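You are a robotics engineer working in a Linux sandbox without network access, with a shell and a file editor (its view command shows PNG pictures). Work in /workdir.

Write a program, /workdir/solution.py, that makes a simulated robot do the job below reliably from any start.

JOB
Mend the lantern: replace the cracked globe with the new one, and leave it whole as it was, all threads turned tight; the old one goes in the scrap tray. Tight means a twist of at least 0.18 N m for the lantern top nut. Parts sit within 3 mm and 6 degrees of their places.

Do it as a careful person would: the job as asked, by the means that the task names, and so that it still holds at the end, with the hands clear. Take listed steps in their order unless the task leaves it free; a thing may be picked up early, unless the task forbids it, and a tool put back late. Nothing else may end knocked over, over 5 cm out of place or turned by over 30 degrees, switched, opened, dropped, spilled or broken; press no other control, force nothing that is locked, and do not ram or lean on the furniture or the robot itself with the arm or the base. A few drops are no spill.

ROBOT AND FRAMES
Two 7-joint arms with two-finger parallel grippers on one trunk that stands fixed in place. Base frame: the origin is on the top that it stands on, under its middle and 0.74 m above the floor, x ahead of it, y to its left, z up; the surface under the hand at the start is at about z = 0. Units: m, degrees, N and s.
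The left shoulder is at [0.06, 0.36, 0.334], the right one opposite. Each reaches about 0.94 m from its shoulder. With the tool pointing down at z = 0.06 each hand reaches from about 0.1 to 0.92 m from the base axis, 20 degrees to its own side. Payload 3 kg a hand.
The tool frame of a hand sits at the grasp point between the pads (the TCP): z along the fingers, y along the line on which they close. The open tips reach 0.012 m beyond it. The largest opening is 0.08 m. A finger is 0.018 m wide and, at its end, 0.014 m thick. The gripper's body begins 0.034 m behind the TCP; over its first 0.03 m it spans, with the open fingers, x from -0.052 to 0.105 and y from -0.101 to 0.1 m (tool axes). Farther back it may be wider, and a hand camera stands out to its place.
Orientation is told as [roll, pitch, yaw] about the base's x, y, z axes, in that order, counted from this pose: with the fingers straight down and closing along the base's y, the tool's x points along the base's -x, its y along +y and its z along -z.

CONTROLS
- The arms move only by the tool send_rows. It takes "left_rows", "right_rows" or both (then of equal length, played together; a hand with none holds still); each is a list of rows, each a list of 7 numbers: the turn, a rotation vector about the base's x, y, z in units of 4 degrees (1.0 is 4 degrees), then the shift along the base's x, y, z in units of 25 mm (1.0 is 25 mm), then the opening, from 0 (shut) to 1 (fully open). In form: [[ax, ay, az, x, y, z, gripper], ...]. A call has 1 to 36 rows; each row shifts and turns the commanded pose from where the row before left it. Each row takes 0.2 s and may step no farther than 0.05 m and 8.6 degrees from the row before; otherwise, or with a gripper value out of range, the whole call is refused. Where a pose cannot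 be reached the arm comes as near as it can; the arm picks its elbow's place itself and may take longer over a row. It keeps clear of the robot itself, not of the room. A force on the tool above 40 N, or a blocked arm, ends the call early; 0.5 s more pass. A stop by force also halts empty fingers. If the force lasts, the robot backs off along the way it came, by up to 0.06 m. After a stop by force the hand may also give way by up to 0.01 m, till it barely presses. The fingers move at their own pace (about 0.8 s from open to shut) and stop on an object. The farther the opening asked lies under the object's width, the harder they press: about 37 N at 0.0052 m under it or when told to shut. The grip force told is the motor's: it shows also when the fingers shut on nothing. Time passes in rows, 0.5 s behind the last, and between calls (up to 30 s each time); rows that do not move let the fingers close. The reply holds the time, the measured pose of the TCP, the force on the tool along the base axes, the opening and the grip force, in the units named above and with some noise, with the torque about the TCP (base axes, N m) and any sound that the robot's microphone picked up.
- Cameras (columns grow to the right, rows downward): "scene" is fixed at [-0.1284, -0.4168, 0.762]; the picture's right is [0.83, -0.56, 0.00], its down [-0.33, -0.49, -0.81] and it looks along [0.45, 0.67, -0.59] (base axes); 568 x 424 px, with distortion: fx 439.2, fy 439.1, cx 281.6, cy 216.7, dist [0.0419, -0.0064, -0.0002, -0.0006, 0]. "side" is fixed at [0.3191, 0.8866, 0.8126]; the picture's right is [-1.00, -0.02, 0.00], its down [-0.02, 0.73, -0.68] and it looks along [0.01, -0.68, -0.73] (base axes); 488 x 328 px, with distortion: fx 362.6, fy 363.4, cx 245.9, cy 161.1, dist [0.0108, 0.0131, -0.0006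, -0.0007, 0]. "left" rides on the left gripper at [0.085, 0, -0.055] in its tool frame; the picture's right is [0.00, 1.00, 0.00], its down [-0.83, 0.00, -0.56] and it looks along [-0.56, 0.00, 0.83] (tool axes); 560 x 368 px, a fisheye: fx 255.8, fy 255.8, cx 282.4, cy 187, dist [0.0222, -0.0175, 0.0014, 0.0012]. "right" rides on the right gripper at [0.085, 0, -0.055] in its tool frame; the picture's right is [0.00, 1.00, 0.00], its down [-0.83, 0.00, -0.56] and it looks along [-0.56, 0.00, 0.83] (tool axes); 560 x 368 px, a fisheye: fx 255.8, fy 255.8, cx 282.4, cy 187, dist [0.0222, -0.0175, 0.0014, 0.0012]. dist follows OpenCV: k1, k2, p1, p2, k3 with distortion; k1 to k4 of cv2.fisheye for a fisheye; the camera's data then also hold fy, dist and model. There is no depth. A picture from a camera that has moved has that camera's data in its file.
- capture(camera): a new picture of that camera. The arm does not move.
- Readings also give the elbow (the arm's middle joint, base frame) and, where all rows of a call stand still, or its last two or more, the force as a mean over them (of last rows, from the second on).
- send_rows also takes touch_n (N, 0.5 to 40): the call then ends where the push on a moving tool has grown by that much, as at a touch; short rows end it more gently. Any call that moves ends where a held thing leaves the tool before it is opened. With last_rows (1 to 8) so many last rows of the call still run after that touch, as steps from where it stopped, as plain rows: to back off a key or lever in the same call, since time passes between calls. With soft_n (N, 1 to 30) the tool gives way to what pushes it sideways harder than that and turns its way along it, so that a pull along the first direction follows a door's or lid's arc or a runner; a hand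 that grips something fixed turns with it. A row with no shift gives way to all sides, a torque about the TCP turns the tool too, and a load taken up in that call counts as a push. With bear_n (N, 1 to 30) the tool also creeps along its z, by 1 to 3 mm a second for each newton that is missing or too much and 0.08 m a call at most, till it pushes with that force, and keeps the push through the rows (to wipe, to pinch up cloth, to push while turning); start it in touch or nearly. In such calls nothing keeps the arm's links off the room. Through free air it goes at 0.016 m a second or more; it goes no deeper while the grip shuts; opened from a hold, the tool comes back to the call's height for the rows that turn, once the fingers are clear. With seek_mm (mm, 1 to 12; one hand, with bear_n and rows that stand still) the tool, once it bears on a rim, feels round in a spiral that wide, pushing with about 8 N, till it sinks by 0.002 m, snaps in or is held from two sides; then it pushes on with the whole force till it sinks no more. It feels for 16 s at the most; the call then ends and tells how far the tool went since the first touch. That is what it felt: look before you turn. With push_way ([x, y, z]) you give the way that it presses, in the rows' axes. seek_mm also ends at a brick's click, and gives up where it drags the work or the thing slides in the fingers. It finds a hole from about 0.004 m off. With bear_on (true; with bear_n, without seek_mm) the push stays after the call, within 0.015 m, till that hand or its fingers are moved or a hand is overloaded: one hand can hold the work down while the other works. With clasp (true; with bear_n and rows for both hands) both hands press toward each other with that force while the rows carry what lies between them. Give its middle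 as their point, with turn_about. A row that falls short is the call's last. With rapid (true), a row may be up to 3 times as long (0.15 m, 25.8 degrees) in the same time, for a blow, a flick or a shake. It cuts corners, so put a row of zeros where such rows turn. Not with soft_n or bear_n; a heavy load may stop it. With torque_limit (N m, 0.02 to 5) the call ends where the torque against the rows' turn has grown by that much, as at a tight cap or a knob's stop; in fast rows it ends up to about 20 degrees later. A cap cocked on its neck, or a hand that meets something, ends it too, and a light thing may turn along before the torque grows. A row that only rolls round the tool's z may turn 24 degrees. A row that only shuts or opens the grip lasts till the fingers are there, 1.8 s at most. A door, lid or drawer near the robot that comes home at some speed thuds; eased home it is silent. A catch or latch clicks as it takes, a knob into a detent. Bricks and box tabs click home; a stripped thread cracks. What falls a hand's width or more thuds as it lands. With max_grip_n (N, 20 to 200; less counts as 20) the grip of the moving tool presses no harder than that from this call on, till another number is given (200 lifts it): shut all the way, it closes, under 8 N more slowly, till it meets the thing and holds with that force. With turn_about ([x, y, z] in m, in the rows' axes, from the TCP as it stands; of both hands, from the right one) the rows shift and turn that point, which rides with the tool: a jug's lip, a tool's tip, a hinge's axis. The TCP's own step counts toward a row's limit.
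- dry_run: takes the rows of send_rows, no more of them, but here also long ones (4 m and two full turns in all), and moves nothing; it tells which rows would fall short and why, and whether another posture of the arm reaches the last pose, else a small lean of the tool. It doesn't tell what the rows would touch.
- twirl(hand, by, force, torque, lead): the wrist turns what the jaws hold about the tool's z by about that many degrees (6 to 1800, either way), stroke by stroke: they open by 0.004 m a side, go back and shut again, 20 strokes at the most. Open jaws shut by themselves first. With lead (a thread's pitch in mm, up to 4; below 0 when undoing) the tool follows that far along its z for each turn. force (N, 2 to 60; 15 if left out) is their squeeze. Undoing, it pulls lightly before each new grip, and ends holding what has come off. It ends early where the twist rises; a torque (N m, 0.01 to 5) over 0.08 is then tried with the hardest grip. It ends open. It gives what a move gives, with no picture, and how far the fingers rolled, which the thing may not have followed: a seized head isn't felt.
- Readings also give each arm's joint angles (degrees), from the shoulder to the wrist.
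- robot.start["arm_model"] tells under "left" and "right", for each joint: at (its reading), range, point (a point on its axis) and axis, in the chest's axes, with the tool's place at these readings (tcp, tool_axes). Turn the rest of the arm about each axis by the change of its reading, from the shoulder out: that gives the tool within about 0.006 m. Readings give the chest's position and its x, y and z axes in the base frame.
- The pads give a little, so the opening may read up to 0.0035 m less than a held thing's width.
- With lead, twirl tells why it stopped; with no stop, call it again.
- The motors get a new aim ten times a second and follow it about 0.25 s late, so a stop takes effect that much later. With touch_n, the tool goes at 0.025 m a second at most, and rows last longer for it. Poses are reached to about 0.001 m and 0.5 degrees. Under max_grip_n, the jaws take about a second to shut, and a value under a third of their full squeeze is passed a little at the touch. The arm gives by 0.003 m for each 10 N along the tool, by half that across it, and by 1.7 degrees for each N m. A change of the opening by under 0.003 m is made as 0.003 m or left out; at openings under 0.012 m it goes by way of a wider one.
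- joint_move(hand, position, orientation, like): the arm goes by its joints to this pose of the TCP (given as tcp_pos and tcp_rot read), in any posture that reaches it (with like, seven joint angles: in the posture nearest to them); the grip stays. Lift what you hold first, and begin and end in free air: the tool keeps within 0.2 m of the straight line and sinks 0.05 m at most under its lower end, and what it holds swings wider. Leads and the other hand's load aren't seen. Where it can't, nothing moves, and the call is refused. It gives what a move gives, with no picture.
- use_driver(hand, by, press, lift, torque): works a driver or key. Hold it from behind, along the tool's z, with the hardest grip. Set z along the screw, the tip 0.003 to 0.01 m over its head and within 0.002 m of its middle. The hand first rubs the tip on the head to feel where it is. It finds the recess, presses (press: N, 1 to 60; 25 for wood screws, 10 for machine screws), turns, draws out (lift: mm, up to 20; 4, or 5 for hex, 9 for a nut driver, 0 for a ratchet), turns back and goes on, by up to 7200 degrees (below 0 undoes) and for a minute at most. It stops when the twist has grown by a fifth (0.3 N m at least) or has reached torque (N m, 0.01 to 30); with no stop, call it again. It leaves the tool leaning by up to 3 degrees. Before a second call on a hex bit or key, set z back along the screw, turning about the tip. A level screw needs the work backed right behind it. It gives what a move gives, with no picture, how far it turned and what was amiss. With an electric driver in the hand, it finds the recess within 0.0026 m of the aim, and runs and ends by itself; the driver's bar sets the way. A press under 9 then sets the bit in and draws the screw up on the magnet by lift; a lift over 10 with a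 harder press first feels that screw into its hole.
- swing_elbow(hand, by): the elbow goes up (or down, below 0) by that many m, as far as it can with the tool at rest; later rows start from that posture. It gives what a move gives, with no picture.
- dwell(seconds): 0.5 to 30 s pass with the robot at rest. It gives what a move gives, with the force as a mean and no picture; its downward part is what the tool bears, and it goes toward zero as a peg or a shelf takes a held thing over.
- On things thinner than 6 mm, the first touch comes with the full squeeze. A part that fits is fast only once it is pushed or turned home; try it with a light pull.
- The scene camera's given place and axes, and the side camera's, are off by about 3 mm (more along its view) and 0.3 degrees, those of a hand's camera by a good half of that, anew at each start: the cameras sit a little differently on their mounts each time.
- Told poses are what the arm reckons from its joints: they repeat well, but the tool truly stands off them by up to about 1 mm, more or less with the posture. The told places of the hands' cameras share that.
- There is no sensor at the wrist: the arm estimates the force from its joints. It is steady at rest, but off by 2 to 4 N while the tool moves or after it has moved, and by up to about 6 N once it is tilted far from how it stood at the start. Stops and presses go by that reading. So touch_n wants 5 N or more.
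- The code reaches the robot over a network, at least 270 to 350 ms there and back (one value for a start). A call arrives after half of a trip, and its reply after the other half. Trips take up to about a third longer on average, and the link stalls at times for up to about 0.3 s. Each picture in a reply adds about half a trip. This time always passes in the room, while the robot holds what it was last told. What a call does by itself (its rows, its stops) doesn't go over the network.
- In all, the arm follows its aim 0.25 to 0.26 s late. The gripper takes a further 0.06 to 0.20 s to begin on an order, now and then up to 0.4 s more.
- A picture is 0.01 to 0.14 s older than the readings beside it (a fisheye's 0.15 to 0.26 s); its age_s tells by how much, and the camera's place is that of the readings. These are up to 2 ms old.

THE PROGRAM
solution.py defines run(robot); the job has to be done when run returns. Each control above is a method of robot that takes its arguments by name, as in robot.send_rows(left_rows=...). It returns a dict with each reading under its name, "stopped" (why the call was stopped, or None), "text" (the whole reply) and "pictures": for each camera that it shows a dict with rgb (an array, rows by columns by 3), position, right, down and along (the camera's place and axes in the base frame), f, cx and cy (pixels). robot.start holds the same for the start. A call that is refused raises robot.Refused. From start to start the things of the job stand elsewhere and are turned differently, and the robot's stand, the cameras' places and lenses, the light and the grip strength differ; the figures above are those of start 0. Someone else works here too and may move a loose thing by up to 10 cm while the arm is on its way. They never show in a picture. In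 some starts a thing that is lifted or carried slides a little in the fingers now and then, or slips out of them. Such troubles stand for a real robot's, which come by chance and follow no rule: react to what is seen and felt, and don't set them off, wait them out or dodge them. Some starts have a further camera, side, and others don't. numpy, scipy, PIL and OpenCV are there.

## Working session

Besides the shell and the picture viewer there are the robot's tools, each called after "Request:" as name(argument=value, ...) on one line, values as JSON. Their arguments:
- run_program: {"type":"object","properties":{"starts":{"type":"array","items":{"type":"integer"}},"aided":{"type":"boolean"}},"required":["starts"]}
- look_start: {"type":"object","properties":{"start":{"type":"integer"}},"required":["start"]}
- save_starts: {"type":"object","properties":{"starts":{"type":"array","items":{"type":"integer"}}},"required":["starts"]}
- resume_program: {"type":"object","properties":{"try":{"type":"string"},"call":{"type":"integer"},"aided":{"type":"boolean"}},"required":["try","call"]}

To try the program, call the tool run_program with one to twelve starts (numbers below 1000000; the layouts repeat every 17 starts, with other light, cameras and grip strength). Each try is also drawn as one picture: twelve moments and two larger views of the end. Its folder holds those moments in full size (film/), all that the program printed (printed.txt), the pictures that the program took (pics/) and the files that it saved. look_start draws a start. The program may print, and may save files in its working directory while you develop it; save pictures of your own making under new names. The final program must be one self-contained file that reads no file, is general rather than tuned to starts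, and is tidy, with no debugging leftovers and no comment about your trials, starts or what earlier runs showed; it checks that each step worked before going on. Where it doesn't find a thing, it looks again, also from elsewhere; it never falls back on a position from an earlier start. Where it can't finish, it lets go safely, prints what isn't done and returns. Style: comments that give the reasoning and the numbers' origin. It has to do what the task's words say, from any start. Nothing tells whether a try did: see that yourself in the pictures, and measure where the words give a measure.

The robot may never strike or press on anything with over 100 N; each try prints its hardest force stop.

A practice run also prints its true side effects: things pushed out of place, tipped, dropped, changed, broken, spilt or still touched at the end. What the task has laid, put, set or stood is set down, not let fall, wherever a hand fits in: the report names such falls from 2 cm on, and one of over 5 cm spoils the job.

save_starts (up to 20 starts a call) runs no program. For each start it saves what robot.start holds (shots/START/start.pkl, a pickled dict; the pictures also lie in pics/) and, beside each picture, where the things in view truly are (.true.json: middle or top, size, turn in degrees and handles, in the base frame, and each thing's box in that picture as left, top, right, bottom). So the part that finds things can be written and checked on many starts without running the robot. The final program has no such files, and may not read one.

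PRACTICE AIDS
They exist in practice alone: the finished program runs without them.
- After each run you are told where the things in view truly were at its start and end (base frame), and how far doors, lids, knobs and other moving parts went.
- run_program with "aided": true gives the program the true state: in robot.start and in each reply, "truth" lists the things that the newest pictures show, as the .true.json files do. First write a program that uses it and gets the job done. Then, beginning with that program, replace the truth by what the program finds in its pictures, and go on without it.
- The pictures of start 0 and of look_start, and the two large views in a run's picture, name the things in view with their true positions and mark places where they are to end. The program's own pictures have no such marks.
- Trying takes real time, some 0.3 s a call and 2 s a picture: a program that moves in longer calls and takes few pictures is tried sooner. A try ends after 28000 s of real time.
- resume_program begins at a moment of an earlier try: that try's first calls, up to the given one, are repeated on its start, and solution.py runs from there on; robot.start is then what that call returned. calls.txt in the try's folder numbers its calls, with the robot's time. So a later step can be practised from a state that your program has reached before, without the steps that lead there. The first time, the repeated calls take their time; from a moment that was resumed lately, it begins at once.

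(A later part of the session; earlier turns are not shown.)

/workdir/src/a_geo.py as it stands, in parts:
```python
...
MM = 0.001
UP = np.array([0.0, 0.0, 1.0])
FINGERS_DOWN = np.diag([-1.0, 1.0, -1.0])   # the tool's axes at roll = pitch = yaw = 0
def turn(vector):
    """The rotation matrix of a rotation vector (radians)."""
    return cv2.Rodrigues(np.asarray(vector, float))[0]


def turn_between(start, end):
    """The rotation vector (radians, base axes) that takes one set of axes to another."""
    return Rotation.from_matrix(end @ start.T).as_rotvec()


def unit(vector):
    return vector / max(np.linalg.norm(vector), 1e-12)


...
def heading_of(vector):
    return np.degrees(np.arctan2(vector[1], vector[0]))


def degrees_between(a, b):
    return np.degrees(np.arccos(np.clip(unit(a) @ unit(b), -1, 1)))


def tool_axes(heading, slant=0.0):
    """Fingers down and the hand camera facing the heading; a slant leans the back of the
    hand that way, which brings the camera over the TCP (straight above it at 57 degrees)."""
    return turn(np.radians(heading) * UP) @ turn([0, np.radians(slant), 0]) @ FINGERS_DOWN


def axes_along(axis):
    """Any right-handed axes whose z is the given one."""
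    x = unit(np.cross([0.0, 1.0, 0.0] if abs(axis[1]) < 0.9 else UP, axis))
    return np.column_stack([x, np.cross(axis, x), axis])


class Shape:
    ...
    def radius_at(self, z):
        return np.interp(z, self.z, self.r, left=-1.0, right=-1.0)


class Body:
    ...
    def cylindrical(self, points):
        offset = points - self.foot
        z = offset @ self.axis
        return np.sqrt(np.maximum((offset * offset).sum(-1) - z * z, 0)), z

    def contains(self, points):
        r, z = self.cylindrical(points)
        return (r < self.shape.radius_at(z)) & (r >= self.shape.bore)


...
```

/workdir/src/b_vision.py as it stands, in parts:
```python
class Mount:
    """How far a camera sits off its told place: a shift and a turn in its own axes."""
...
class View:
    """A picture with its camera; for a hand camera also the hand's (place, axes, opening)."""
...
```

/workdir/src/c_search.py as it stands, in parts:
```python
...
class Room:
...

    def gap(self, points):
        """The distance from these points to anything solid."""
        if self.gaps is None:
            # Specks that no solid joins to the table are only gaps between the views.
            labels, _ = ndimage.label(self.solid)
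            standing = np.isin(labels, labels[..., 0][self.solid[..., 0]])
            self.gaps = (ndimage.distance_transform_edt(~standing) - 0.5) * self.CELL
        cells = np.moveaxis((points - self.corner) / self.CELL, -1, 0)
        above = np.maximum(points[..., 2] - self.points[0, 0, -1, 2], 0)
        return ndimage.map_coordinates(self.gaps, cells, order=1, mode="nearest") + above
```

View /workdir/dev/a.png

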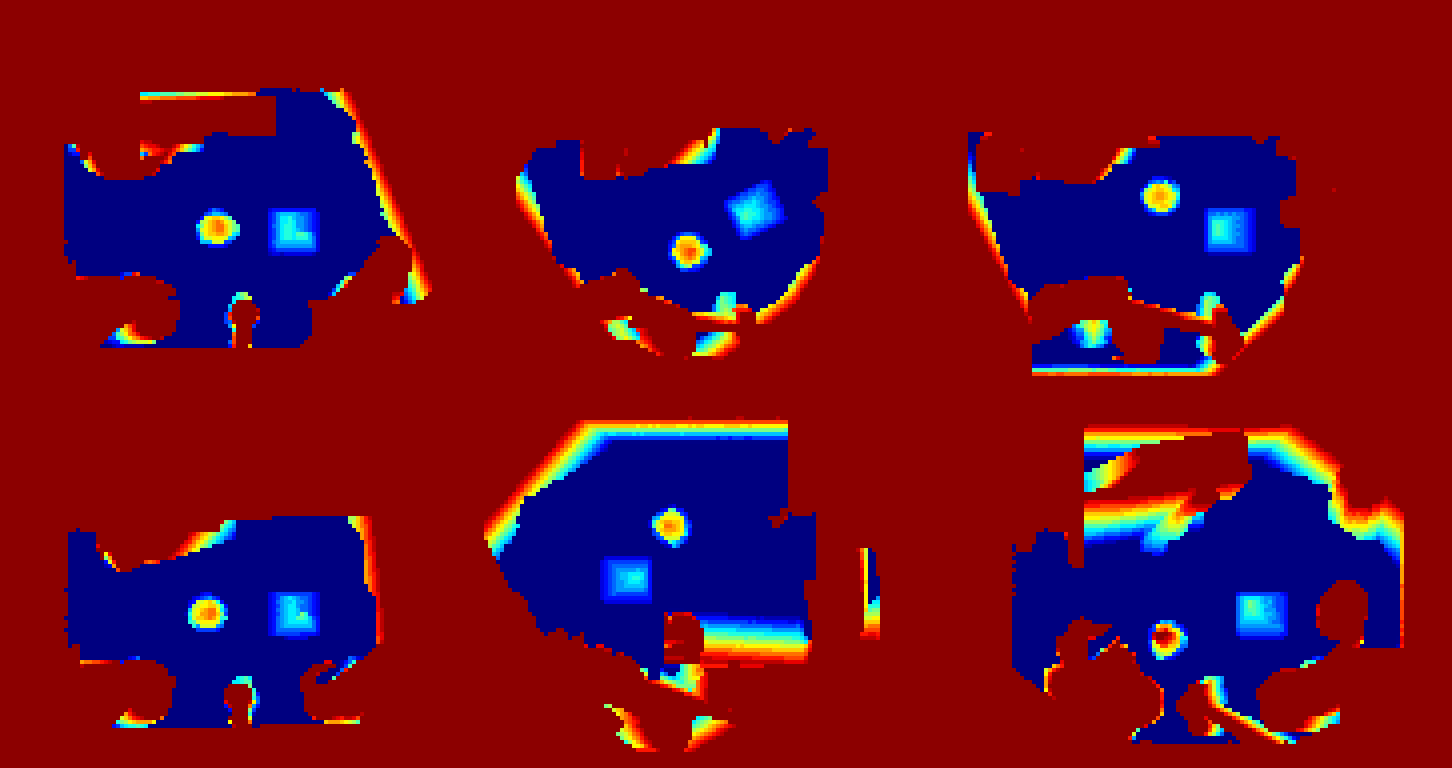

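```bash
cd /workdir/src; python3 - <<'EOF'
s=open('c_search.py').read()
old=s[s.index("            # Specks that no solid"):s.index("            self.gaps = (ndimage")]
s=s.replace(old,"""            # Things stand on the table and overhang by 45 degrees at most; what floats
            # above that is only space that no picture covered.
            standing = self.solid.copy()
            for layer in range(1, standing.shape[2]):
                standing[..., layer] &= ndimage.binary_dilation(standing[..., layer - 1], np.ones((3, 3)))
""")
open('c_search.py','w').write(s)
s=open('a_geo.py').read()
s=s.replace("""    def contains(self, points):
        r, z = self.cylindrical(points)
        return (r < self.shape.radius_at(z)) & (r >= self.shape.bore)
""","""    def gap(self, points):
        \"\"\"The distance from these points to the body's outer hull; 0 inside it.\"\"\"
        r, z = self.cylindrical(points)
        heights = np.union1d(self.shape.z, np.arange(0, self.shape.height, 3 * MM))
        beside = np.maximum(r[..., None] - self.shape.radius_at(heights), 0)
        return np.hypot(beside, z[..., None] - heights).min(-1)

    def hull(self):
        \"\"\"Points round the body's outer profile.\"\"\"
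        a = np.linspace(0, 2 * np.pi, 10, False)
        rings = [np.column_stack([r * np.cos(a), r * np.sin(a), 0 * a + z]) for r, z in zip(self.shape.r, self.shape.z)]
        return self.foot + np.concatenate(rings) @ axes_along(self.axis).T
""")
open('a_geo.py','w').write(s)
EOF
cat > d_arm.py <<'EOF'
class Unfinished(Exception):
    """A step cannot be done."""


def hand_spheres(opening):
    """The hand and flange as spheres (x, y, z, radius in the tool's frame): the task's
    figures, filled in from pictures of one hand taken with the other."""
    half = opening / 2 / MM
    spheres = [(-40, 0, -50, 20), (-40, 0, -75, 20), (90, 0, -60, 26), (55, 0, -75, 15),   # cameras
               (0, 0, -120, 48), (0, 0, -160, 50), (0, 65, -150, 38), (0, 0, -210, 55), (0, 0, -255, 55)]
    spheres += [(0, y, -55, 23) for y in range(-80, 81, 20)] + [(0, y, -80, 31) for y in range(-72, 73, 36)]
    for side in (-1, 1):
        spheres += [(0, side * (half + 7), 3, 9), (0, side * (half + 17), -18, 12)]
    return np.array(spheres, float) * MM


class Arm:
    """One arm: its readings, its kinematics and its moves. A pose is (place, axes)."""

    def __init__(self, robot, readings, side):
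        self.robot, self.readings, self.side = robot, readings, side
        self.mount = Mount()
        self.asked = 0.08   # the opening last asked for
        model = readings["arm_model"][side]
        chest, axes = np.array(readings["chest position"]), np.array(readings["chest axes"]).T
        self.rest, self.limits = np.radians(model["at"]), np.radians(model["range"])
        self.pivots = chest + np.array(model["point"]) @ axes.T
        self.hinges = np.array([unit(axes @ axis) for axis in np.array(model["axis"])])
        self.rest_tcp = chest + axes @ model["tcp"]
        self.rest_axes = Rotation.from_matrix(axes @ np.array(model["tool_axes"]).T).as_matrix()
        self.shoulder = self.pivots[1]
        # The two arms' joints count in mirrored senses. "Twist" is the hand's heading against
        # the arm's own; the last joint allows some 165 degrees to either side of mid_twist.
        self.sense = np.sign(self.hinges[0, 2])
        self.mid_twist = -self.sense * np.degrees(self.limits[6].mean())

    def reading(self, name):
        return np.array(self.readings[f"{self.side}_{name}"], float)

    @property
    def tcp(self):
        return self.reading("tcp_pos")

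    @property
    def axes(self):
        return Rotation.from_euler("xyz", self.reading("tcp_rot"), degrees=True).as_matrix() @ FINGERS_DOWN

    @property
    def pose(self):
        return self.tcp, self.axes

    @property
    def opening(self):
        return float(self.reading("grip_width"))

    @property
    def joints(self):
        return np.radians(self.reading("joint angles"))

    def bearing(self, place):
        return heading_of(place - self.shoulder)

    def twist(self, place, axes):
        twist = heading_of(axes[:, 1]) - 90 - self.bearing(place)
        return (twist - self.mid_twist + 180) % 360 - 180 + self.mid_twist

    def forward(self, joints):
        """The TCP, its axes, and each joint's point and axis at these joint angles."""
        axes, shift = np.eye(3), np.zeros(3)
        pivots, hinges = np.empty((7, 3)), np.empty((7, 3))
        for i in range(7):
            pivots[i], hinges[i] = axes @ self.pivots[i] + shift, axes @ self.hinges[i]
            axes = axes @ turn(self.hinges[i] * (joints[i] - self.rest[i]))
            shift = pivots[i] - axes @ self.pivots[i]
        return axes @ self.rest_tcp + shift, axes @ self.rest_axes, pivots, hinges

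    def inverse(self, place, axes, joints=None):
        """Joint angles for a pose, by damped steps from the given ones or from elbow up, and
        the least room left to a joint's end in degrees (-1 if the pose is not reached)."""
        if joints is None:
            joints = np.radians([self.sense * self.bearing(place), 15, 0, 110, 0, 55,
                                 -self.sense * self.twist(place, axes)])
        for _ in range(25):
            tcp, reached, pivots, hinges = self.forward(joints)
            miss = np.r_[place - tcp, 0.3 * turn_between(reached, axes)]
            if np.linalg.norm(miss) < MM:
                return joints, np.degrees(np.abs(self.limits - joints[:, None]).min())
            jacobian = np.vstack([np.cross(hinges, tcp - pivots).T, 0.3 * hinges.T])
            step = jacobian.T @ np.linalg.solve(jacobian @ jacobian.T + 2e-4 * np.eye(6), miss)
            joints = np.clip(joints + step * min(1, 0.4 / np.abs(step).max()), *self.limits.T)
        return joints, -1.0

    def link_spheres(self, joints, upper_arm=False):
        """The wrist and forearm (and the upper arm) as spheres, by the links' width in pictures."""
        _, _, pivots, _ = self.forward(joints)
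        shoulder, elbow, wrist = pivots[1], pivots[3], pivots[5]
        middles = list(np.linspace(wrist, elbow, 5)) + (list(np.linspace(shoulder, elbow, 4)) if upper_arm else [])
        return np.column_stack([middles, np.full(len(middles), 0.08)])

    def call(self, control, **arguments):
        reply = getattr(self.robot, control)(**arguments)
        self.readings.update({k: v for k, v in reply.items() if k.startswith(("left_", "right_"))})
        return reply

    def look(self):
        picture = self.robot.capture(camera=self.side)["pictures"][self.side]
        return View(picture, self.mount, (self.tcp, self.axes, self.opening))

    def way(self, poses, step=0.035, swing=8.0):
        """Poses in steps of at most `step` m and `swing` degrees along straight lines through
        the given ones. The hand turns about the vertical the way its last joint allows."""
        way = [poses[0]]
        for (a, from_axes), (b, to_axes) in zip(poses, poses[1:]):
            veer = (self.bearing(b) - self.bearing(a) + 180) % 360 - 180
            spin = np.radians(self.twist(b, to_axes) - self.twist(a, from_axes) + veer) * UP
            if degrees_between(from_axes[:, 0], to_axes[:, 0]) + degrees_between(from_axes[:, 1], to_axes[:, 1]) < 20:
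                spin = 0 * UP
            tip = turn_between(from_axes, turn(-spin) @ to_axes)
            count = int(np.ceil(max(np.linalg.norm(b - a) / step, 1e-3,
                                    np.degrees(np.linalg.norm(spin) + np.linalg.norm(tip)) / swing)))
            way += [(a + share * (b - a), turn(share * spin) @ turn(share * tip) @ from_axes)
                    for share in np.arange(1, count + 1) / count]
        return way

    def rows(self, way):
        return [[float(x) for x in (*np.degrees(turn_between(r, s)) / 4, *(b - a) / 0.025, self.asked / 0.08)]
                for (a, r), (b, s) in zip(way, way[1:])]

    def still(self, count):
        return [[0.0] * 6 + [self.asked / 0.08]] * count

    def send(self, rows, **options):
        """Play rows, 36 to a call; gives why they were stopped, or None."""
        for first in range(0, len(rows), 36):
            reply = self.call("send_rows", **{f"{self.side}_rows": rows[first:first + 36]}, **options)
            if reply["stopped"]:
                return reply["stopped"]
        return None

    def can_follow(self, way):
        """Whether the robot, which also keeps clear of itself, would get all along this way."""
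        every = int(np.ceil(len(way) / 35))
        rows = self.rows(way[:-1:every] + way[-1:])
        return "fall short" not in self.robot.dry_run(**{f"{self.side}_rows": rows})["text"]

    def move(self, place=None, axes=None, step=0.035, swing=8.0, **options):
        goal = (self.tcp if place is None else place, self.axes if axes is None else axes)
        return self.send(self.rows(self.way([self.pose, goal], step, swing)), **options)

    def settle(self, place, axes, within=0.25 * MM):
        """Moves land up to 1 mm off, but the readings are good to 0.1 mm: take up the rest."""
        for _ in range(5):
            miss = place - self.tcp
            if np.linalg.norm(miss * [1, 1, 0.4]) < within and np.linalg.norm(turn_between(self.axes, axes)) < 0.008:
                break
            self.move(place, axes, step=0.01)

    def grip(self, opening, force=None):
        self.asked = float(np.clip(opening, 0, 0.08))
        self.send(self.still(1), **({"max_grip_n": force} if force else {}))

    def raise_elbow(self):
        """Long turns of the wrist draw the elbow sideways; the plans count on it being up."""
        if abs(self.joints[2]) > np.radians(25):
            self.call("swing_elbow", hand=self.side, by=0.2)
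EOF
cd ../dev; cat > proxy.py <<'EOF'
# ---- development only: records calls, pictures and truth ----
import pickle as _pk, time as _time
class Proxy:
    def __init__(s,r):
        s._r=r; s.start=r.start; s.Refused=r.Refused; s.truth={}; s.n=0; s.last=dict(r.start); s.f=open('log.txt','w'); s.tag=''; s._note(r.start); s.fresh={}
    def _note(s,rep):
        s.last.update({k:v for k,v in rep.items() if k.startswith(('left_','right_')) or k=='t'})
        s.fresh={th['name']:th for th in (rep.get('truth') or []) if 'centre' in th}
        s.truth.update(s.fresh)
    def log(s,*a): print(*a,file=s.f,flush=True)
    def __getattr__(s,name):
        def f(**k):
            s.n+=1
            try: rep=getattr(s._r,name)(**k)
            except Exception as e: s.log(s.n,name,'EXC',repr(e)); raise
            s._note(rep); l=s.last
            h=k.get('hand') or k.get('camera') or ('left' if 'left_rows' in k else 'right')
            opts={a:b for a,b in k.items() if not a.endswith('_rows') and a not in('hand','like','position','orientation')}
            extra=' | '.join(x for x in rep['text'].split('\n') if not x.startswith(('left_','right_','chest','t:')) and 'joints allow' not in x)
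            if name=='capture':
                _pk.dump(dict(pic=rep['pictures'][h],state={a:b for a,b in l.items() if a not in('pictures','arm_model','truth')},truth=dict(s.truth),fresh=s.fresh),open(f'v{s.n:04d}.pkl','wb'))
                s.log(s.n,'capture',h,{n.split()[-1] if 'globe' not in n else n[:3]:(*[round(x*1e3) for x in t['centre']],int(t['yaw']),t['tilt']) for n,t in s.fresh.items() if n not in('leaflet','potted parsley')})
            elif name=='dry_run': s.log(s.n,'dry',extra[:200])
            else: s.log(s.n,f"t{l['t']}",name,h[0],len(k.get(h+'_rows',[])),opts or '',l[h+'_tcp_pos'],l[h+'_tcp_rot'],'F',l[h+'_force'],'Mz',l[h+'_moment'][2],'w',l[h+'_grip_width'],l[h+'_grip_force'],'q',[round(x) for x in l[h+'_joint angles']],extra[:260])
            return rep
        return f
np.set_printoptions(precision=2,suppress=True,linewidth=200)
EOF
cat > build.sh <<'EOF'
#!/bin/bash
# build.sh            -> final solution ; build.sh x.py -> sources + proxy + experiment
cd /workdir; first=1; : > solution.py
for f in src/[a-y]_*.py; do [ $first = 1 ] || printf '\n\n' >> solution.py; first=0; cat $f >> solution.py; done
if [ -n "$1" ]; then printf '\n\n' >> solution.py; cat dev/proxy.py dev/$1 >> solution.py; fi
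python3 -m py_compile solution.py
EOF
chmod +x build.sh
cat > e7.py <<'EOF'
def run(robot):
    r=Proxy(robot); rd=dict(robot.start); a=Arm(r,rd,'right'); rng=np.random.default_rng(0)
    l=Arm(r,rd,'left')
    r.joint_move(hand='left',position=[0.10,0.85,0.42],orientation=[0,0,85],like=[-85,0,0,105,0,75,0])
    for i in range(10):
        p=np.array([0.4,-0.05,0.3])+rng.uniform(-0.08,0.08,3); R=tool_axes(rng.uniform(0,90),45*(i%2))
        a.move(p,R); out=[]
        for k in range(5):
            out.append(((a.tcp-p)*1e3).round(1)); a.move(p,R)
        a.send(a.still(5)); out.append(((a.tcp-p)*1e3).round(1))
        a.move(a.tcp-0.03*UP,None,step=0.003); out.append(((a.tcp-p)*1e3).round(1))
        print(*out,np.degrees(turn_between(a.axes,R)))
    print(r.dry_run(right_rows=[[0,0,0,1,0,0,1]])['text'])
    print(r.swing_elbow(hand='right',by=0.2)['text'][-200:])
EOF
./build.sh e7.py
```

```text
(no output)
```

Request:
run_program(starts=[0])

```text
start 0: the program ran to its end; ended at 133 s after 83 calls; force stops 0; side effects: none; picture: runs/008_start0/film.png
truly, at the start (base frame, m): gas lantern base middle [0.329, 0.187, 0.099], turned -11.0 degrees; new globe middle [0.209, 0.178, 0.035], turned -62.0 degrees; lantern hood middle [0.329, 0.187, 0.174], turned -11.0 degrees; lantern top nut middle [0.329, 0.187, 0.193], turned -11.0 degrees; cracked globe middle [0.329, 0.187, 0.112], turned -11.0 degrees; scrap tray top [0.27, -0.06, 0.004], turned -90.0 degrees; leaflet middle [0.567, 0.426, 0.133], turned -78.0 degrees
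truly, at the end (base frame, m): gas lantern base middle [0.329, 0.187, 0.099], turned -11.0 degrees; new globe middle [0.209, 0.178, 0.035], turned -62.0 degrees; lantern hood middle [0.329, 0.187, 0.174], turned -11.0 degrees; lantern top nut middle [0.329, 0.187, 0.193], turned -11.0 degrees; cracked globe middle [0.329, 0.187, 0.112], turned -11.0 degrees; scrap tray top [0.27, -0.06, 0.004], turned -90.0 degrees; scrap tray middle [0.27, -0.06, 0.015], turned -90.0 degrees
[-0.   0.3  0.2] [ 0.1  0.6 -0.8] [-0.2 -0.3  0.1] [-0.2 -0.2 -0.1] [-0.3 -0.1 -0.1] [0.4 0.7 0. ] [  0.2   0.1 -29.3] [-0.09 -0.2  -0.11]
[ 0.9 -0.7  0. ] [-0.5  0.4  0.5] [-0.1  0.1  0. ] [-0.   0.1  0. ] [-0.  -0.1 -0.2] [ 0.2 -0.   0. ] [ -0.1   0.1 -29.6] [-0.3  -0.18  0.14]
[-0.1 -0.1 -0.1] [ 0. -0. -0.] [ 0. -0. -0.] [ 0.  -0.1 -0.1] [ 0.  -0.   0.1] [ 0.  -0.  -0.1] [ -0.1   0.5 -29.7] [ 0.1  -0.1  -0.05]
[ 0.2 -0.2  0.2] [-0.1 -0.1 -0.3] [ 0.1  0.2 -0.3] [0.  0.  0.1] [-0.1  0.1 -0.1] [-0.1  0.1 -0.2] [  0.2  -0.1 -29.8] [ 0.28 -0.23 -0.  ]
[-0.1 -0.2  0.6] [-0.2 -0.5 -1. ] [0.4 0.5 0.9] [-0.2 -0.1 -0.3] [-0.2 -0.1 -0.1] [ 0.3  0.3 -0.1] [  0.3  -0.  -29.7] [ 0.08  0.06 -0.26]
[-0.6 -0.1  0.8] [-0.1  0.7 -0.6] [ 0.9  0.  -0.6] [-0.4 -0.2  0.5] [-0.4 -0.4  0.2] [0.8 0.2 0.2] [  1.    0.4 -29.9] [-0.03  0.52 -0.08]
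[-0.2 -0.9  0.4] [-0.5  0.5 -1.1] [0.1 0.  0.4] [ 0.2 -0.1  0.2] [ 0.3 -0.2 -0.6] [-0.4  0.2  0.3] [ -0.4   0.3 -29.4] [-0.3   0.01 -0.42]
[-0.4  1.   1.2] [ 0.6  0.  -0.5] [ 0.6 -0.1 -0.4] [-1.  -0.3  0.6] [ 0.5 -0.1 -0.3] [ 0.2  0.3 -0.1] [ -0.1   0.1 -30.4] [ 0.4  -0.21 -0.01]
[-0.   0.4  0.4] [-0.   0.2  0.3] [-0.4 -0.5 -0.4] [-0.   0.5  0.5] [-0.2 -0.1 -0.6] [ 0.5 -0.9  0.2] [ -0.   -0.4 -29.8] [ 0.45  0.01 -0.08]
[-0.  -0.4  1. ] [ 0.4  0.3 -0.5] [-0.2 -0.4 -0.7] [-0.1 -0.4 -0. ] [0.6 0.7 0.3] [-1.   0.3  0.1] [ -0.6  -0.4 -29.9] [-0.06 -0.04 -0.03]
every row is in reach
ht_elbow: [0.201, -0.2302, 0.5989]
right hand out of reach, approached as far as the arm can: row 1
chest position: [0.0001, 0.0, 0.334]
chest axes: [[1.0, 0.0, 0.0], [0.0, 1.0, 0.0], [0.0, 0.0, 1.0]]
```

```bash
cd /workdir; ls src dev runs; tail -4 runs/008_start0/log.txt | cut -c1-260; head -2 runs/008_start0/log.txt | cut -c1-260
```

```text
dev:
a.png
b.png
build.sh
cam.py
e1.py
e2.py
e3.py
e4.py
e5.py
e6.py
e7.py
kin.py
lib0.py
m1.png
m2.png
mont.py
proxy.py
t1.py
t2.py
use.py

runs:
002_start0
003_start0
004_start0
005_start0
006_start0
007_start1
007_start12
007_start2
007_start3
007_start4
007_start5
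008_start0

src:
a_geo.py
b_vision.py
c_search.py
d_arm.py
80 t128.3 send_rows r 5  [0.3967, 0.0126, 0.3695] [0.1, 44.9, 32.3] F [0.2, 2.5, -1.8] Mz 0.26 w 0.08 0.0 q [42, 21, 3, 85, 9, 118, 13] 
81 t131.2 send_rows r 10  [0.3971, 0.0119, 0.3395] [0.1, 45.0, 32.3] F [-0.8, 1.4, 0.7] Mz 0.3 w 0.08 0.0 q [41, 21, 3, 88, 8, 114, 13] 
82 dry every row is in reach
83 t132.7 swing_elbow r 0 {'by': 0.2} [0.3971, 0.0119, 0.3396] [0.1, 44.9, 32.3] F [-0.8, 1.4, 0.8] Mz 0.28 w 0.08 0.0 q [41, 21, 3, 88, 8, 114, 13] right hand out of reach, approached as far as the arm can: row 1
1 t2.8 joint_move l 0  [0.0993, 0.85, 0.4203] [0.0, 0.0, 84.8] F [1.1, -0.3, 1.2] Mz 0.08 w 0.08 0.1 q [-83, -12, -2, 119, 0, 73, 0] 
2 t5.0 send_rows r 7  [0.4219, -0.0865, 0.2268] [0.2, 0.1, 1.6] F [-0.2, 0.4, 0.1] Mz 0.19 w 0.08 0.0 q [35, -7, 2, 144, 1, 43, 35] 
```

```bash
cd /workdir; ls; ls src dev; cat dev/build.sh; cat src/a_geo.py
```

```text
__pycache__
dev
pics
runs
shots
solution.py
src
start0
dev:
a.png
b.png
build.sh
cam.py
e1.py
e2.py
e3.py
e4.py
e5.py
e6.py
e7.py
kin.py
lib0.py
m1.png
m2.png
mont.py
proxy.py
t1.py
t2.py
use.py

src:
a_geo.py
b_vision.py
c_search.py
d_arm.py
#!/bin/bash
# build.sh            -> final solution ; build.sh x.py -> sources + proxy + experiment
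cd /workdir; first=1; : > solution.py
for f in src/[a-y]_*.py; do [ $first = 1 ] || printf '\n\n' >> solution.py; first=0; cat $f >> solution.py; done
if [ -n "$1" ]; then printf '\n\n' >> solution.py; cat dev/proxy.py dev/$1 >> solution.py; fi
python3 -m py_compile solution.py
import cv2
import numpy as np
from scipy import ndimage
from scipy.spatial.transform import Rotation

MM = 0.001
UP = np.array([0.0, 0.0, 1.0])
FINGERS_DOWN = np.diag([-1.0, 1.0, -1.0])   # the tool's axes at roll = pitch = yaw = 0


def turn(vector):
    """The rotation matrix of a rotation vector (radians)."""
    return cv2.Rodrigues(np.asarray(vector, float))[0]


def turn_between(start, end):
    """The rotation vector (radians, base axes) that takes one set of axes to another."""
    return Rotation.from_matrix(end @ start.T).as_rotvec()


def unit(vector):
    return vector / max(np.linalg.norm(vector), 1e-12)


def level(heading):
    """The level unit vector with this heading (degrees from the base's x)."""
    return np.array([np.cos(np.radians(heading)), np.sin(np.radians(heading)), 0.0])


def heading_of(vector):
    return np.degrees(np.arctan2(vector[1], vector[0]))


def degrees_between(a, b):
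    return np.degrees(np.arccos(np.clip(unit(a) @ unit(b), -1, 1)))


def tool_axes(heading, slant=0.0):
    """Fingers down and the hand camera facing the heading; a slant leans the back of the
    hand that way, which brings the camera over the TCP (straight above it at 57 degrees)."""
    return turn(np.radians(heading) * UP) @ turn([0, np.radians(slant), 0]) @ FINGERS_DOWN


def axes_along(axis):
    """Any right-handed axes whose z is the given one."""
    x = unit(np.cross([0.0, 1.0, 0.0] if abs(axis[1]) < 0.9 else UP, axis))
    return np.column_stack([x, np.cross(axis, x), axis])


class Shape:
    """A solid of revolution. Sizes are given in mm as (radius, height over its foot).

    outline: its outer profile, bottom to top.  rims: circles that show as sharp edges.
    walls: (radius, from, to) of cylinders whose outline shows.  lines: circles that show
    as a thin pale line (the end of a glass tube).  bore: the radius of a hollow middle.
    """

    def __init__(self, outline, rims=(), walls=(), lines=(), bore=0.0, clear=False):
        self.r, self.z = np.array(outline, float).T * MM
        self.z = self.z + 1e-7 * np.arange(len(self.z))   # np.interp wants rising heights
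        self.rims, self.walls, self.lines = (np.array(x, float) * MM for x in (rims, walls, lines))
        self.bore, self.clear = bore * MM, clear
        self.radius, self.height = self.r.max(), self.z[-1]

    def radius_at(self, z):
        return np.interp(z, self.z, self.r, left=-1.0, right=-1.0)


class Body:
    """A shape at a place: the middle of its foot, and its axis."""

    def __init__(self, shape, foot, axis=UP):
        self.shape, self.foot, self.axis = shape, np.array(foot, float), unit(np.array(axis, float))

    def at(self, height):
        return self.foot + height * self.axis

    @property
    def middle(self):
        return self.at(self.shape.height / 2)

    @property
    def lean(self):
        return degrees_between(self.axis, UP)

    def seen_from(self, origin, axes):
        return Body(self.shape, axes.T @ (self.foot - origin), axes.T @ self.axis)

    def carried_to(self, origin, axes):
        return Body(self.shape, origin + axes @ self.foot, axes @ self.axis)

    def cylindrical(self, points):
        offset = points - self.foot
        z = offset @ self.axis
        return np.sqrt(np.maximum((offset * offset).sum(-1) - z * z, 0)), z

    def gap(self, points):
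        """The distance from these points to the body's outer hull; 0 inside it."""
        r, z = self.cylindrical(points)
        heights = np.union1d(self.shape.z, np.arange(0, self.shape.height, 3 * MM))
        beside = np.maximum(r[..., None] - self.shape.radius_at(heights), 0)
        return np.hypot(beside, z[..., None] - heights).min(-1)

    def hull(self):
        """Points round the body's outer profile."""
        a = np.linspace(0, 2 * np.pi, 10, False)
        rings = [np.column_stack([r * np.cos(a), r * np.sin(a), 0 * a + z]) for r, z in zip(self.shape.r, self.shape.z)]
        return self.foot + np.concatenate(rings) @ axes_along(self.axis).T


NUT = Shape([(13, 0), (13, 13)], rims=[(13, 0), (12.7, 13), (4.5, 13)], walls=[(13, 1, 12)])
HOOD = Shape([(44, 0), (44, 2), (16, 12), (16, 25)], rims=[(44, 2), (16, 25), (3.6, 25)],
             walls=[(16, 13, 24)])
RING = Shape([(24.5, 0), (24.5, 6), (29, 6), (29, 9), (22, 9), (22, 21)],
             rims=[(29, 9), (29, 6), (22, 21), (3.6, 21)], walls=[(22, 10, 20)])
NEW_GLOBE = Shape([(28, 0), (28, 70)], lines=[(26.8, 70)], bore=25.5, clear=True)
OLD_GLOBE = Shape([(28, 0), (28, 70)], rims=[(28, 70)], walls=[(28, 8, 68)], bore=25.5)
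BASE = Shape([(60, 0), (60, 35), (45, 50), (13, 56), (13, 73), (35, 73), (35, 83), (3, 83), (3, 197)],
             rims=[(35, 83), (30, 83)], walls=[(3, 125, 195)])
SEAT = {"globe": 77 * MM, "ring": 141 * MM, "hood": 162 * MM, "nut": 187 * MM}
```

```bash
cd /workdir; cat src/b_vision.py
```

```text
class Mount:
    """How far a camera sits off its told place: a shift and a turn in its own axes."""

    def __init__(self):
        self.error = np.zeros(6)
        self.known = False


class View:
    """A picture with its camera; for a hand camera also the hand's (place, axes, opening)."""

    def __init__(self, picture, mount=None, hand=None):
        self.rgb = np.asarray(picture["rgb"], np.float32)
        self.told_place = np.array(picture["position"], float)
        told = np.column_stack([picture[k] for k in ("right", "down", "along")])
        self.told_axes = Rotation.from_matrix(told).as_matrix()
        self.focal = np.array([picture["f"], picture.get("fy", picture["f"])], float)
        self.centre = np.array([picture["cx"], picture["cy"]], float)
        self.dist = np.r_[np.array(picture.get("dist", ()), float), np.zeros(5)]
        self.fisheye = picture.get("model") == "fisheye"
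        self.mount, self.hand = mount or Mount(), hand
        self.colours = None

    def pose(self, nudge=0.0):
        error = self.mount.error + nudge
        return self.told_place + self.told_axes @ error[:3], self.told_axes @ turn(error[3:])

    def project(self, points, nudge=0.0):
        """Pixels of points in the base frame; far off the picture for those behind the camera."""
        place, axes = self.pose(nudge)
        x, y, z = np.moveaxis((points - place) @ axes, -1, 0)
        k = self.dist
        if self.fisheye:
            r = np.maximum(np.hypot(x, y), 1e-9)
            angle = np.minimum(np.arctan2(r, z), 1.5)
            a = angle * angle
            scale = angle * (1 + a * (k[0] + a * (k[1] + a * (k[2] + a * k[3])))) / r
            u, v = x * scale, y * scale
        else:
            z = np.maximum(z, 0.5 * np.hypot(x, y) + 1e-6)
            x, y = x / z, y / z
            a = x * x + y * y
            scale = 1 + a * (k[0] + a * (k[1] + a * k[4]))
            u = x * scale + 2 * k[2] * x * y + k[3] * (a + 2 * x * x)
            v = y * scale + k[2] * (a + 2 * y * y) + 2 * k[3] * x * y
        return np.stack([u, v], -1) * self.focal + self.centre

    def shows(self, pixels, border=3):
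        """Which pixels lie in the picture (a fisheye's is black beyond 62 degrees)."""
        rows, columns = self.rgb.shape[:2]
        u, v = pixels[..., 0], pixels[..., 1]
        inside = (u > border) & (u < columns - 1 - border) & (v > border) & (v < rows - 1 - border)
        if self.fisheye:
            inside &= np.linalg.norm(pixels - self.centre, axis=-1) < 0.5 * columns - 8 - border
        return inside

    def behind_hand(self, points):
        """Which points the hand itself hides or holds between its pads."""
        if self.hand is None:
            return np.zeros(points.shape[:-1], bool)
        tcp, axes, opening = self.hand
        eye = (self.pose()[0] - tcp) @ axes
        way = (points - tcp) @ axes - eye
        way = np.where(np.abs(way) < 1e-9, 1e-9, way)
        half = opening / 2
        boxes = [((-24 * MM, -0.11, -0.1), (24 * MM, 0.11, -32 * MM))]
        for side in (-1, 1):   # pad and shank of each finger, 1.5 mm too large all round
            boxes.append(((-10.5 * MM, side * (half - 1.5 * MM), -7 * MM),
                          (10.5 * MM, side * (half + 17 * MM), 13.5 * MM)))
            boxes.append(((-12 * MM, side * (half + 6 * MM), -34 * MM),
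                          (12 * MM, side * (half + 30 * MM), -2 * MM)))
        hidden = np.zeros(points.shape[:-1], bool)
        for corners in boxes:
            a, b = ((np.array(corner) - eye) / way for corner in corners)
            enter, leave = np.minimum(a, b).max(-1), np.maximum(a, b).min(-1)
            hidden |= (enter < leave) & (enter < 1) & (leave > 0)
        return hidden

    def visible(self, points, bodies=()):
        """Which points are in the picture and hidden neither by the hand nor by these bodies."""
        seen = self.shows(self.project(points)) & ~self.behind_hand(points)
        way = self.pose()[0] - points
        steps = (0.7 + 150 * np.linspace(0, 1, 60) ** 2) * MM
        sight = points[:, None] + steps[:, None] * way[:, None]
        for body in bodies:
            if not body.shape.clear:
                r, z = body.cylindrical(sight)
                seen &= ~((r < body.shape.radius_at(z) - 0.15 * MM) & (r > body.shape.bore)).any(1)
        return seen


def sample(image, pixels, how=cv2.INTER_LINEAR):
    """The image's values at an array of pixels."""
    flat = pixels.reshape(-1, 2).astype(np.float32)
    count = len(flat)
    flat = np.concatenate([flat, np.zeros((1000 - count % 1000, 2), np.float32)]).reshape(-1, 1000, 2)
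    values = cv2.remap(image, flat, None, how, borderMode=cv2.BORDER_REPLICATE)
    return values.reshape((-1,) + image.shape[2:])[:count].reshape(pixels.shape[:-1] + image.shape[2:])


def outline_points(view, body, bodies=(), spacing=3.0):
    """Points on the body's visible edges, about `spacing` pixels apart: their places, the
    edges' directions, and for pale lines their width in pixels (0 for plain edges)."""
    shape, axes = body.shape, axes_along(body.axis)
    eye = (view.pose()[0] - body.foot) @ axes
    per_metre = view.focal[0] / np.linalg.norm(eye - [0, 0, shape.height / 2])
    points, ways, widths = [], [], []
    circles = [(r, z, 0.0) for r, z in shape.rims] + [(r, z, 2.4 * MM * per_metre) for r, z in shape.lines]
    for r, z, width in circles:
        a = np.linspace(0, 2 * np.pi, int(np.clip(2 * np.pi * r * per_metre / spacing, 12, 120)), False)
        points.append(np.column_stack([r * np.cos(a), r * np.sin(a), np.full_like(a, z)]))
        ways.append(np.column_stack([-np.sin(a), np.cos(a), 0 * a]))
        widths.append(np.full_like(a, width))
    aside = np.hypot(eye[0], eye[1])
    for r, low, high in shape.walls:
        if aside > 1.5 * r:
            length = (high - low) * per_metre * aside / np.linalg.norm(eye - [0, 0, high])
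            z = np.linspace(low, high, int(np.clip(length / spacing, 2, 40)))
            for a in np.arctan2(eye[1], eye[0]) + np.arccos(r / aside) * np.array([-1, 1]):
                points.append(np.column_stack([0 * z + r * np.cos(a), 0 * z + r * np.sin(a), z]))
                ways.append(np.tile(UP, (len(z), 1)))
                widths.append(0 * z)
    points = body.foot + np.concatenate(points) @ axes.T
    seen = view.visible(points, [body, *bodies])
    return points[seen], (np.concatenate(ways) @ axes.T)[seen], np.concatenate(widths)[seen]


def find_edges(view, points, ways, widths, reach):
    """Search across each expected edge, `reach` pixels to either side.

    Gives the pixels found, the directions searched in, and the contrast there (grey levels).
    """
    pixels = view.project(points)
    along = view.project(points + 0.1 * MM * ways) - pixels
    along /= np.maximum(np.linalg.norm(along, axis=1, keepdims=True), 1e-9)
    across = along[:, ::-1] * [-1, 1]
    step = 0.5
    offsets = np.arange(-reach - 6, reach + 6.1, step)
    line = pixels[:, None] + offsets[:, None] * across[:, None]
    profile = sum(sample(view.rgb, line + s * along[:, None], cv2.INTER_CUBIC) for s in (-1, 0, 1)) / 3
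    # Both filters are scaled so that a sharp step or line gives about its own contrast.
    response = 4 * np.linalg.norm(ndimage.gaussian_filter1d(profile, 0.7 / step, 1, order=1), axis=2)
    for width in np.unique(widths[widths > 0]):
        sigma = max(0.9, 0.45 * width) / step
        ridge = -ndimage.gaussian_filter1d(profile[widths == width] @ [0.5, 0.4, 0.1], sigma, 1, order=2)
        response[widths == width] = 3 * sigma ** 2 * np.maximum(ridge, 0)
    peaks = np.zeros_like(response)
    inner = response[:, 1:-1]
    peaks[:, 1:-1] = inner * ((inner >= response[:, :-2]) & (inner > response[:, 2:]))
    # A near edge is preferred to a stronger one farther off.
    worth = np.sqrt(peaks) * np.exp(-(offsets / reach) ** 2) * (np.abs(offsets) <= reach)
    best = np.clip(worth.argmax(1), 1, len(offsets) - 2)
    index = np.arange(len(points))
    before, top, after = (response[index, best + i] for i in (-1, 0, 1))
    between = np.clip(0.5 * (before - after) / np.minimum(before - 2 * top + after, -1e-6), -0.5, 0.5)
    found = pixels + (offsets[best] + step * between)[:, None] * across
    return found, across, top * (worth[index, best] > 0)


class Fit:
    """What a fit gave: the bodies, the share of their visible edges found in place, how many
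    edge points there were, and the pose's standard deviations."""

    def __init__(self, bodies, share, count, spread):
        self.bodies, self.body = bodies, bodies[0]
        self.share, self.count, self.spread = share, count, spread


def fit(views, bodies, slack, frame=np.eye(3), others=(), reaches=(8, 4, 2.5, 2), mount=None):
    """Move the bodies, as one, until their edges lie on those in the views.

    slack: how far they may shift along (m) and turn about (radians) the frame's axes, as
    standard deviations. With a mount given, the camera's error is solved for as well.
    """
    # The task gives the mount's error as about 1.6 mm (more along the view) and 0.17 degrees.
    camera_slack = [2 * MM, 2 * MM, 3 * MM, 0.004, 0.004, 0.004] if mount else [0] * 6
    slack = np.r_[slack, camera_slack].astype(float)
    free = np.flatnonzero(slack > 0)
    pivot = bodies[0].middle
    total = np.r_[np.zeros(6), mount.error if mount else np.zeros(6)]

    def moved(points, change):
        return pivot + frame @ change[:3] + (points - pivot) @ turn(frame @ change[3:6]).T

    for reach in reaches:
        edges = []
        for view in views:
            parts = [outline_points(view, body, [*bodies, *others]) for body in bodies]
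            points, ways, widths = (np.concatenate(x) for x in zip(*parts))
            if len(points):
                edges.append((view, points, *find_edges(view, points, ways, widths, reach)))
        if not edges:
            return Fit(bodies, 0.0, 0, slack)

        def misses(change):
            return np.concatenate([((view.project(moved(points, change), change[6:]) - found) * across).sum(1)
                                   for view, points, found, across, _ in edges])

        contrast = np.concatenate([edge[4] for edge in edges])
        trust = np.clip((contrast - 3) / 9, 0, 1)   # grain alone gives some 3 grey levels
        change = np.zeros(12)
        miss = misses(change)
        slopes = np.column_stack([(misses(1e-5 * np.eye(12)[i]) - miss) / 1e-5 for i in free])
        for scale in reach * np.array([0.8, 0.5, 0.35, 0.25, 0.25]):
            # Neighbouring points err alike, so each counts as good to 0.7 px only.
            weight = trust / (1 + ((miss + slopes @ change[free]) / scale) ** 2) ** 2 / 0.7 ** 2
            normal = slopes.T @ (weight[:, None] * slopes) + np.diag(slack[free] ** -2.0)
            change[free] = -np.linalg.solve(normal, slopes.T @ (weight * miss) + total[free] / slack[free] ** 2)
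        miss = miss + slopes @ change[free]
        bodies = [Body(b.shape, moved(b.foot, change), turn(frame @ change[3:6]) @ b.axis) for b in bodies]
        pivot = bodies[0].middle
        total += change
        if mount:
            mount.error = total[6:].copy()
    spread = np.zeros(12)
    spread[free] = np.sqrt(np.diag(np.linalg.inv(normal)))
    return Fit(bodies, np.mean((np.abs(miss) < 0.8) & (contrast > 6)), len(miss), spread)
```

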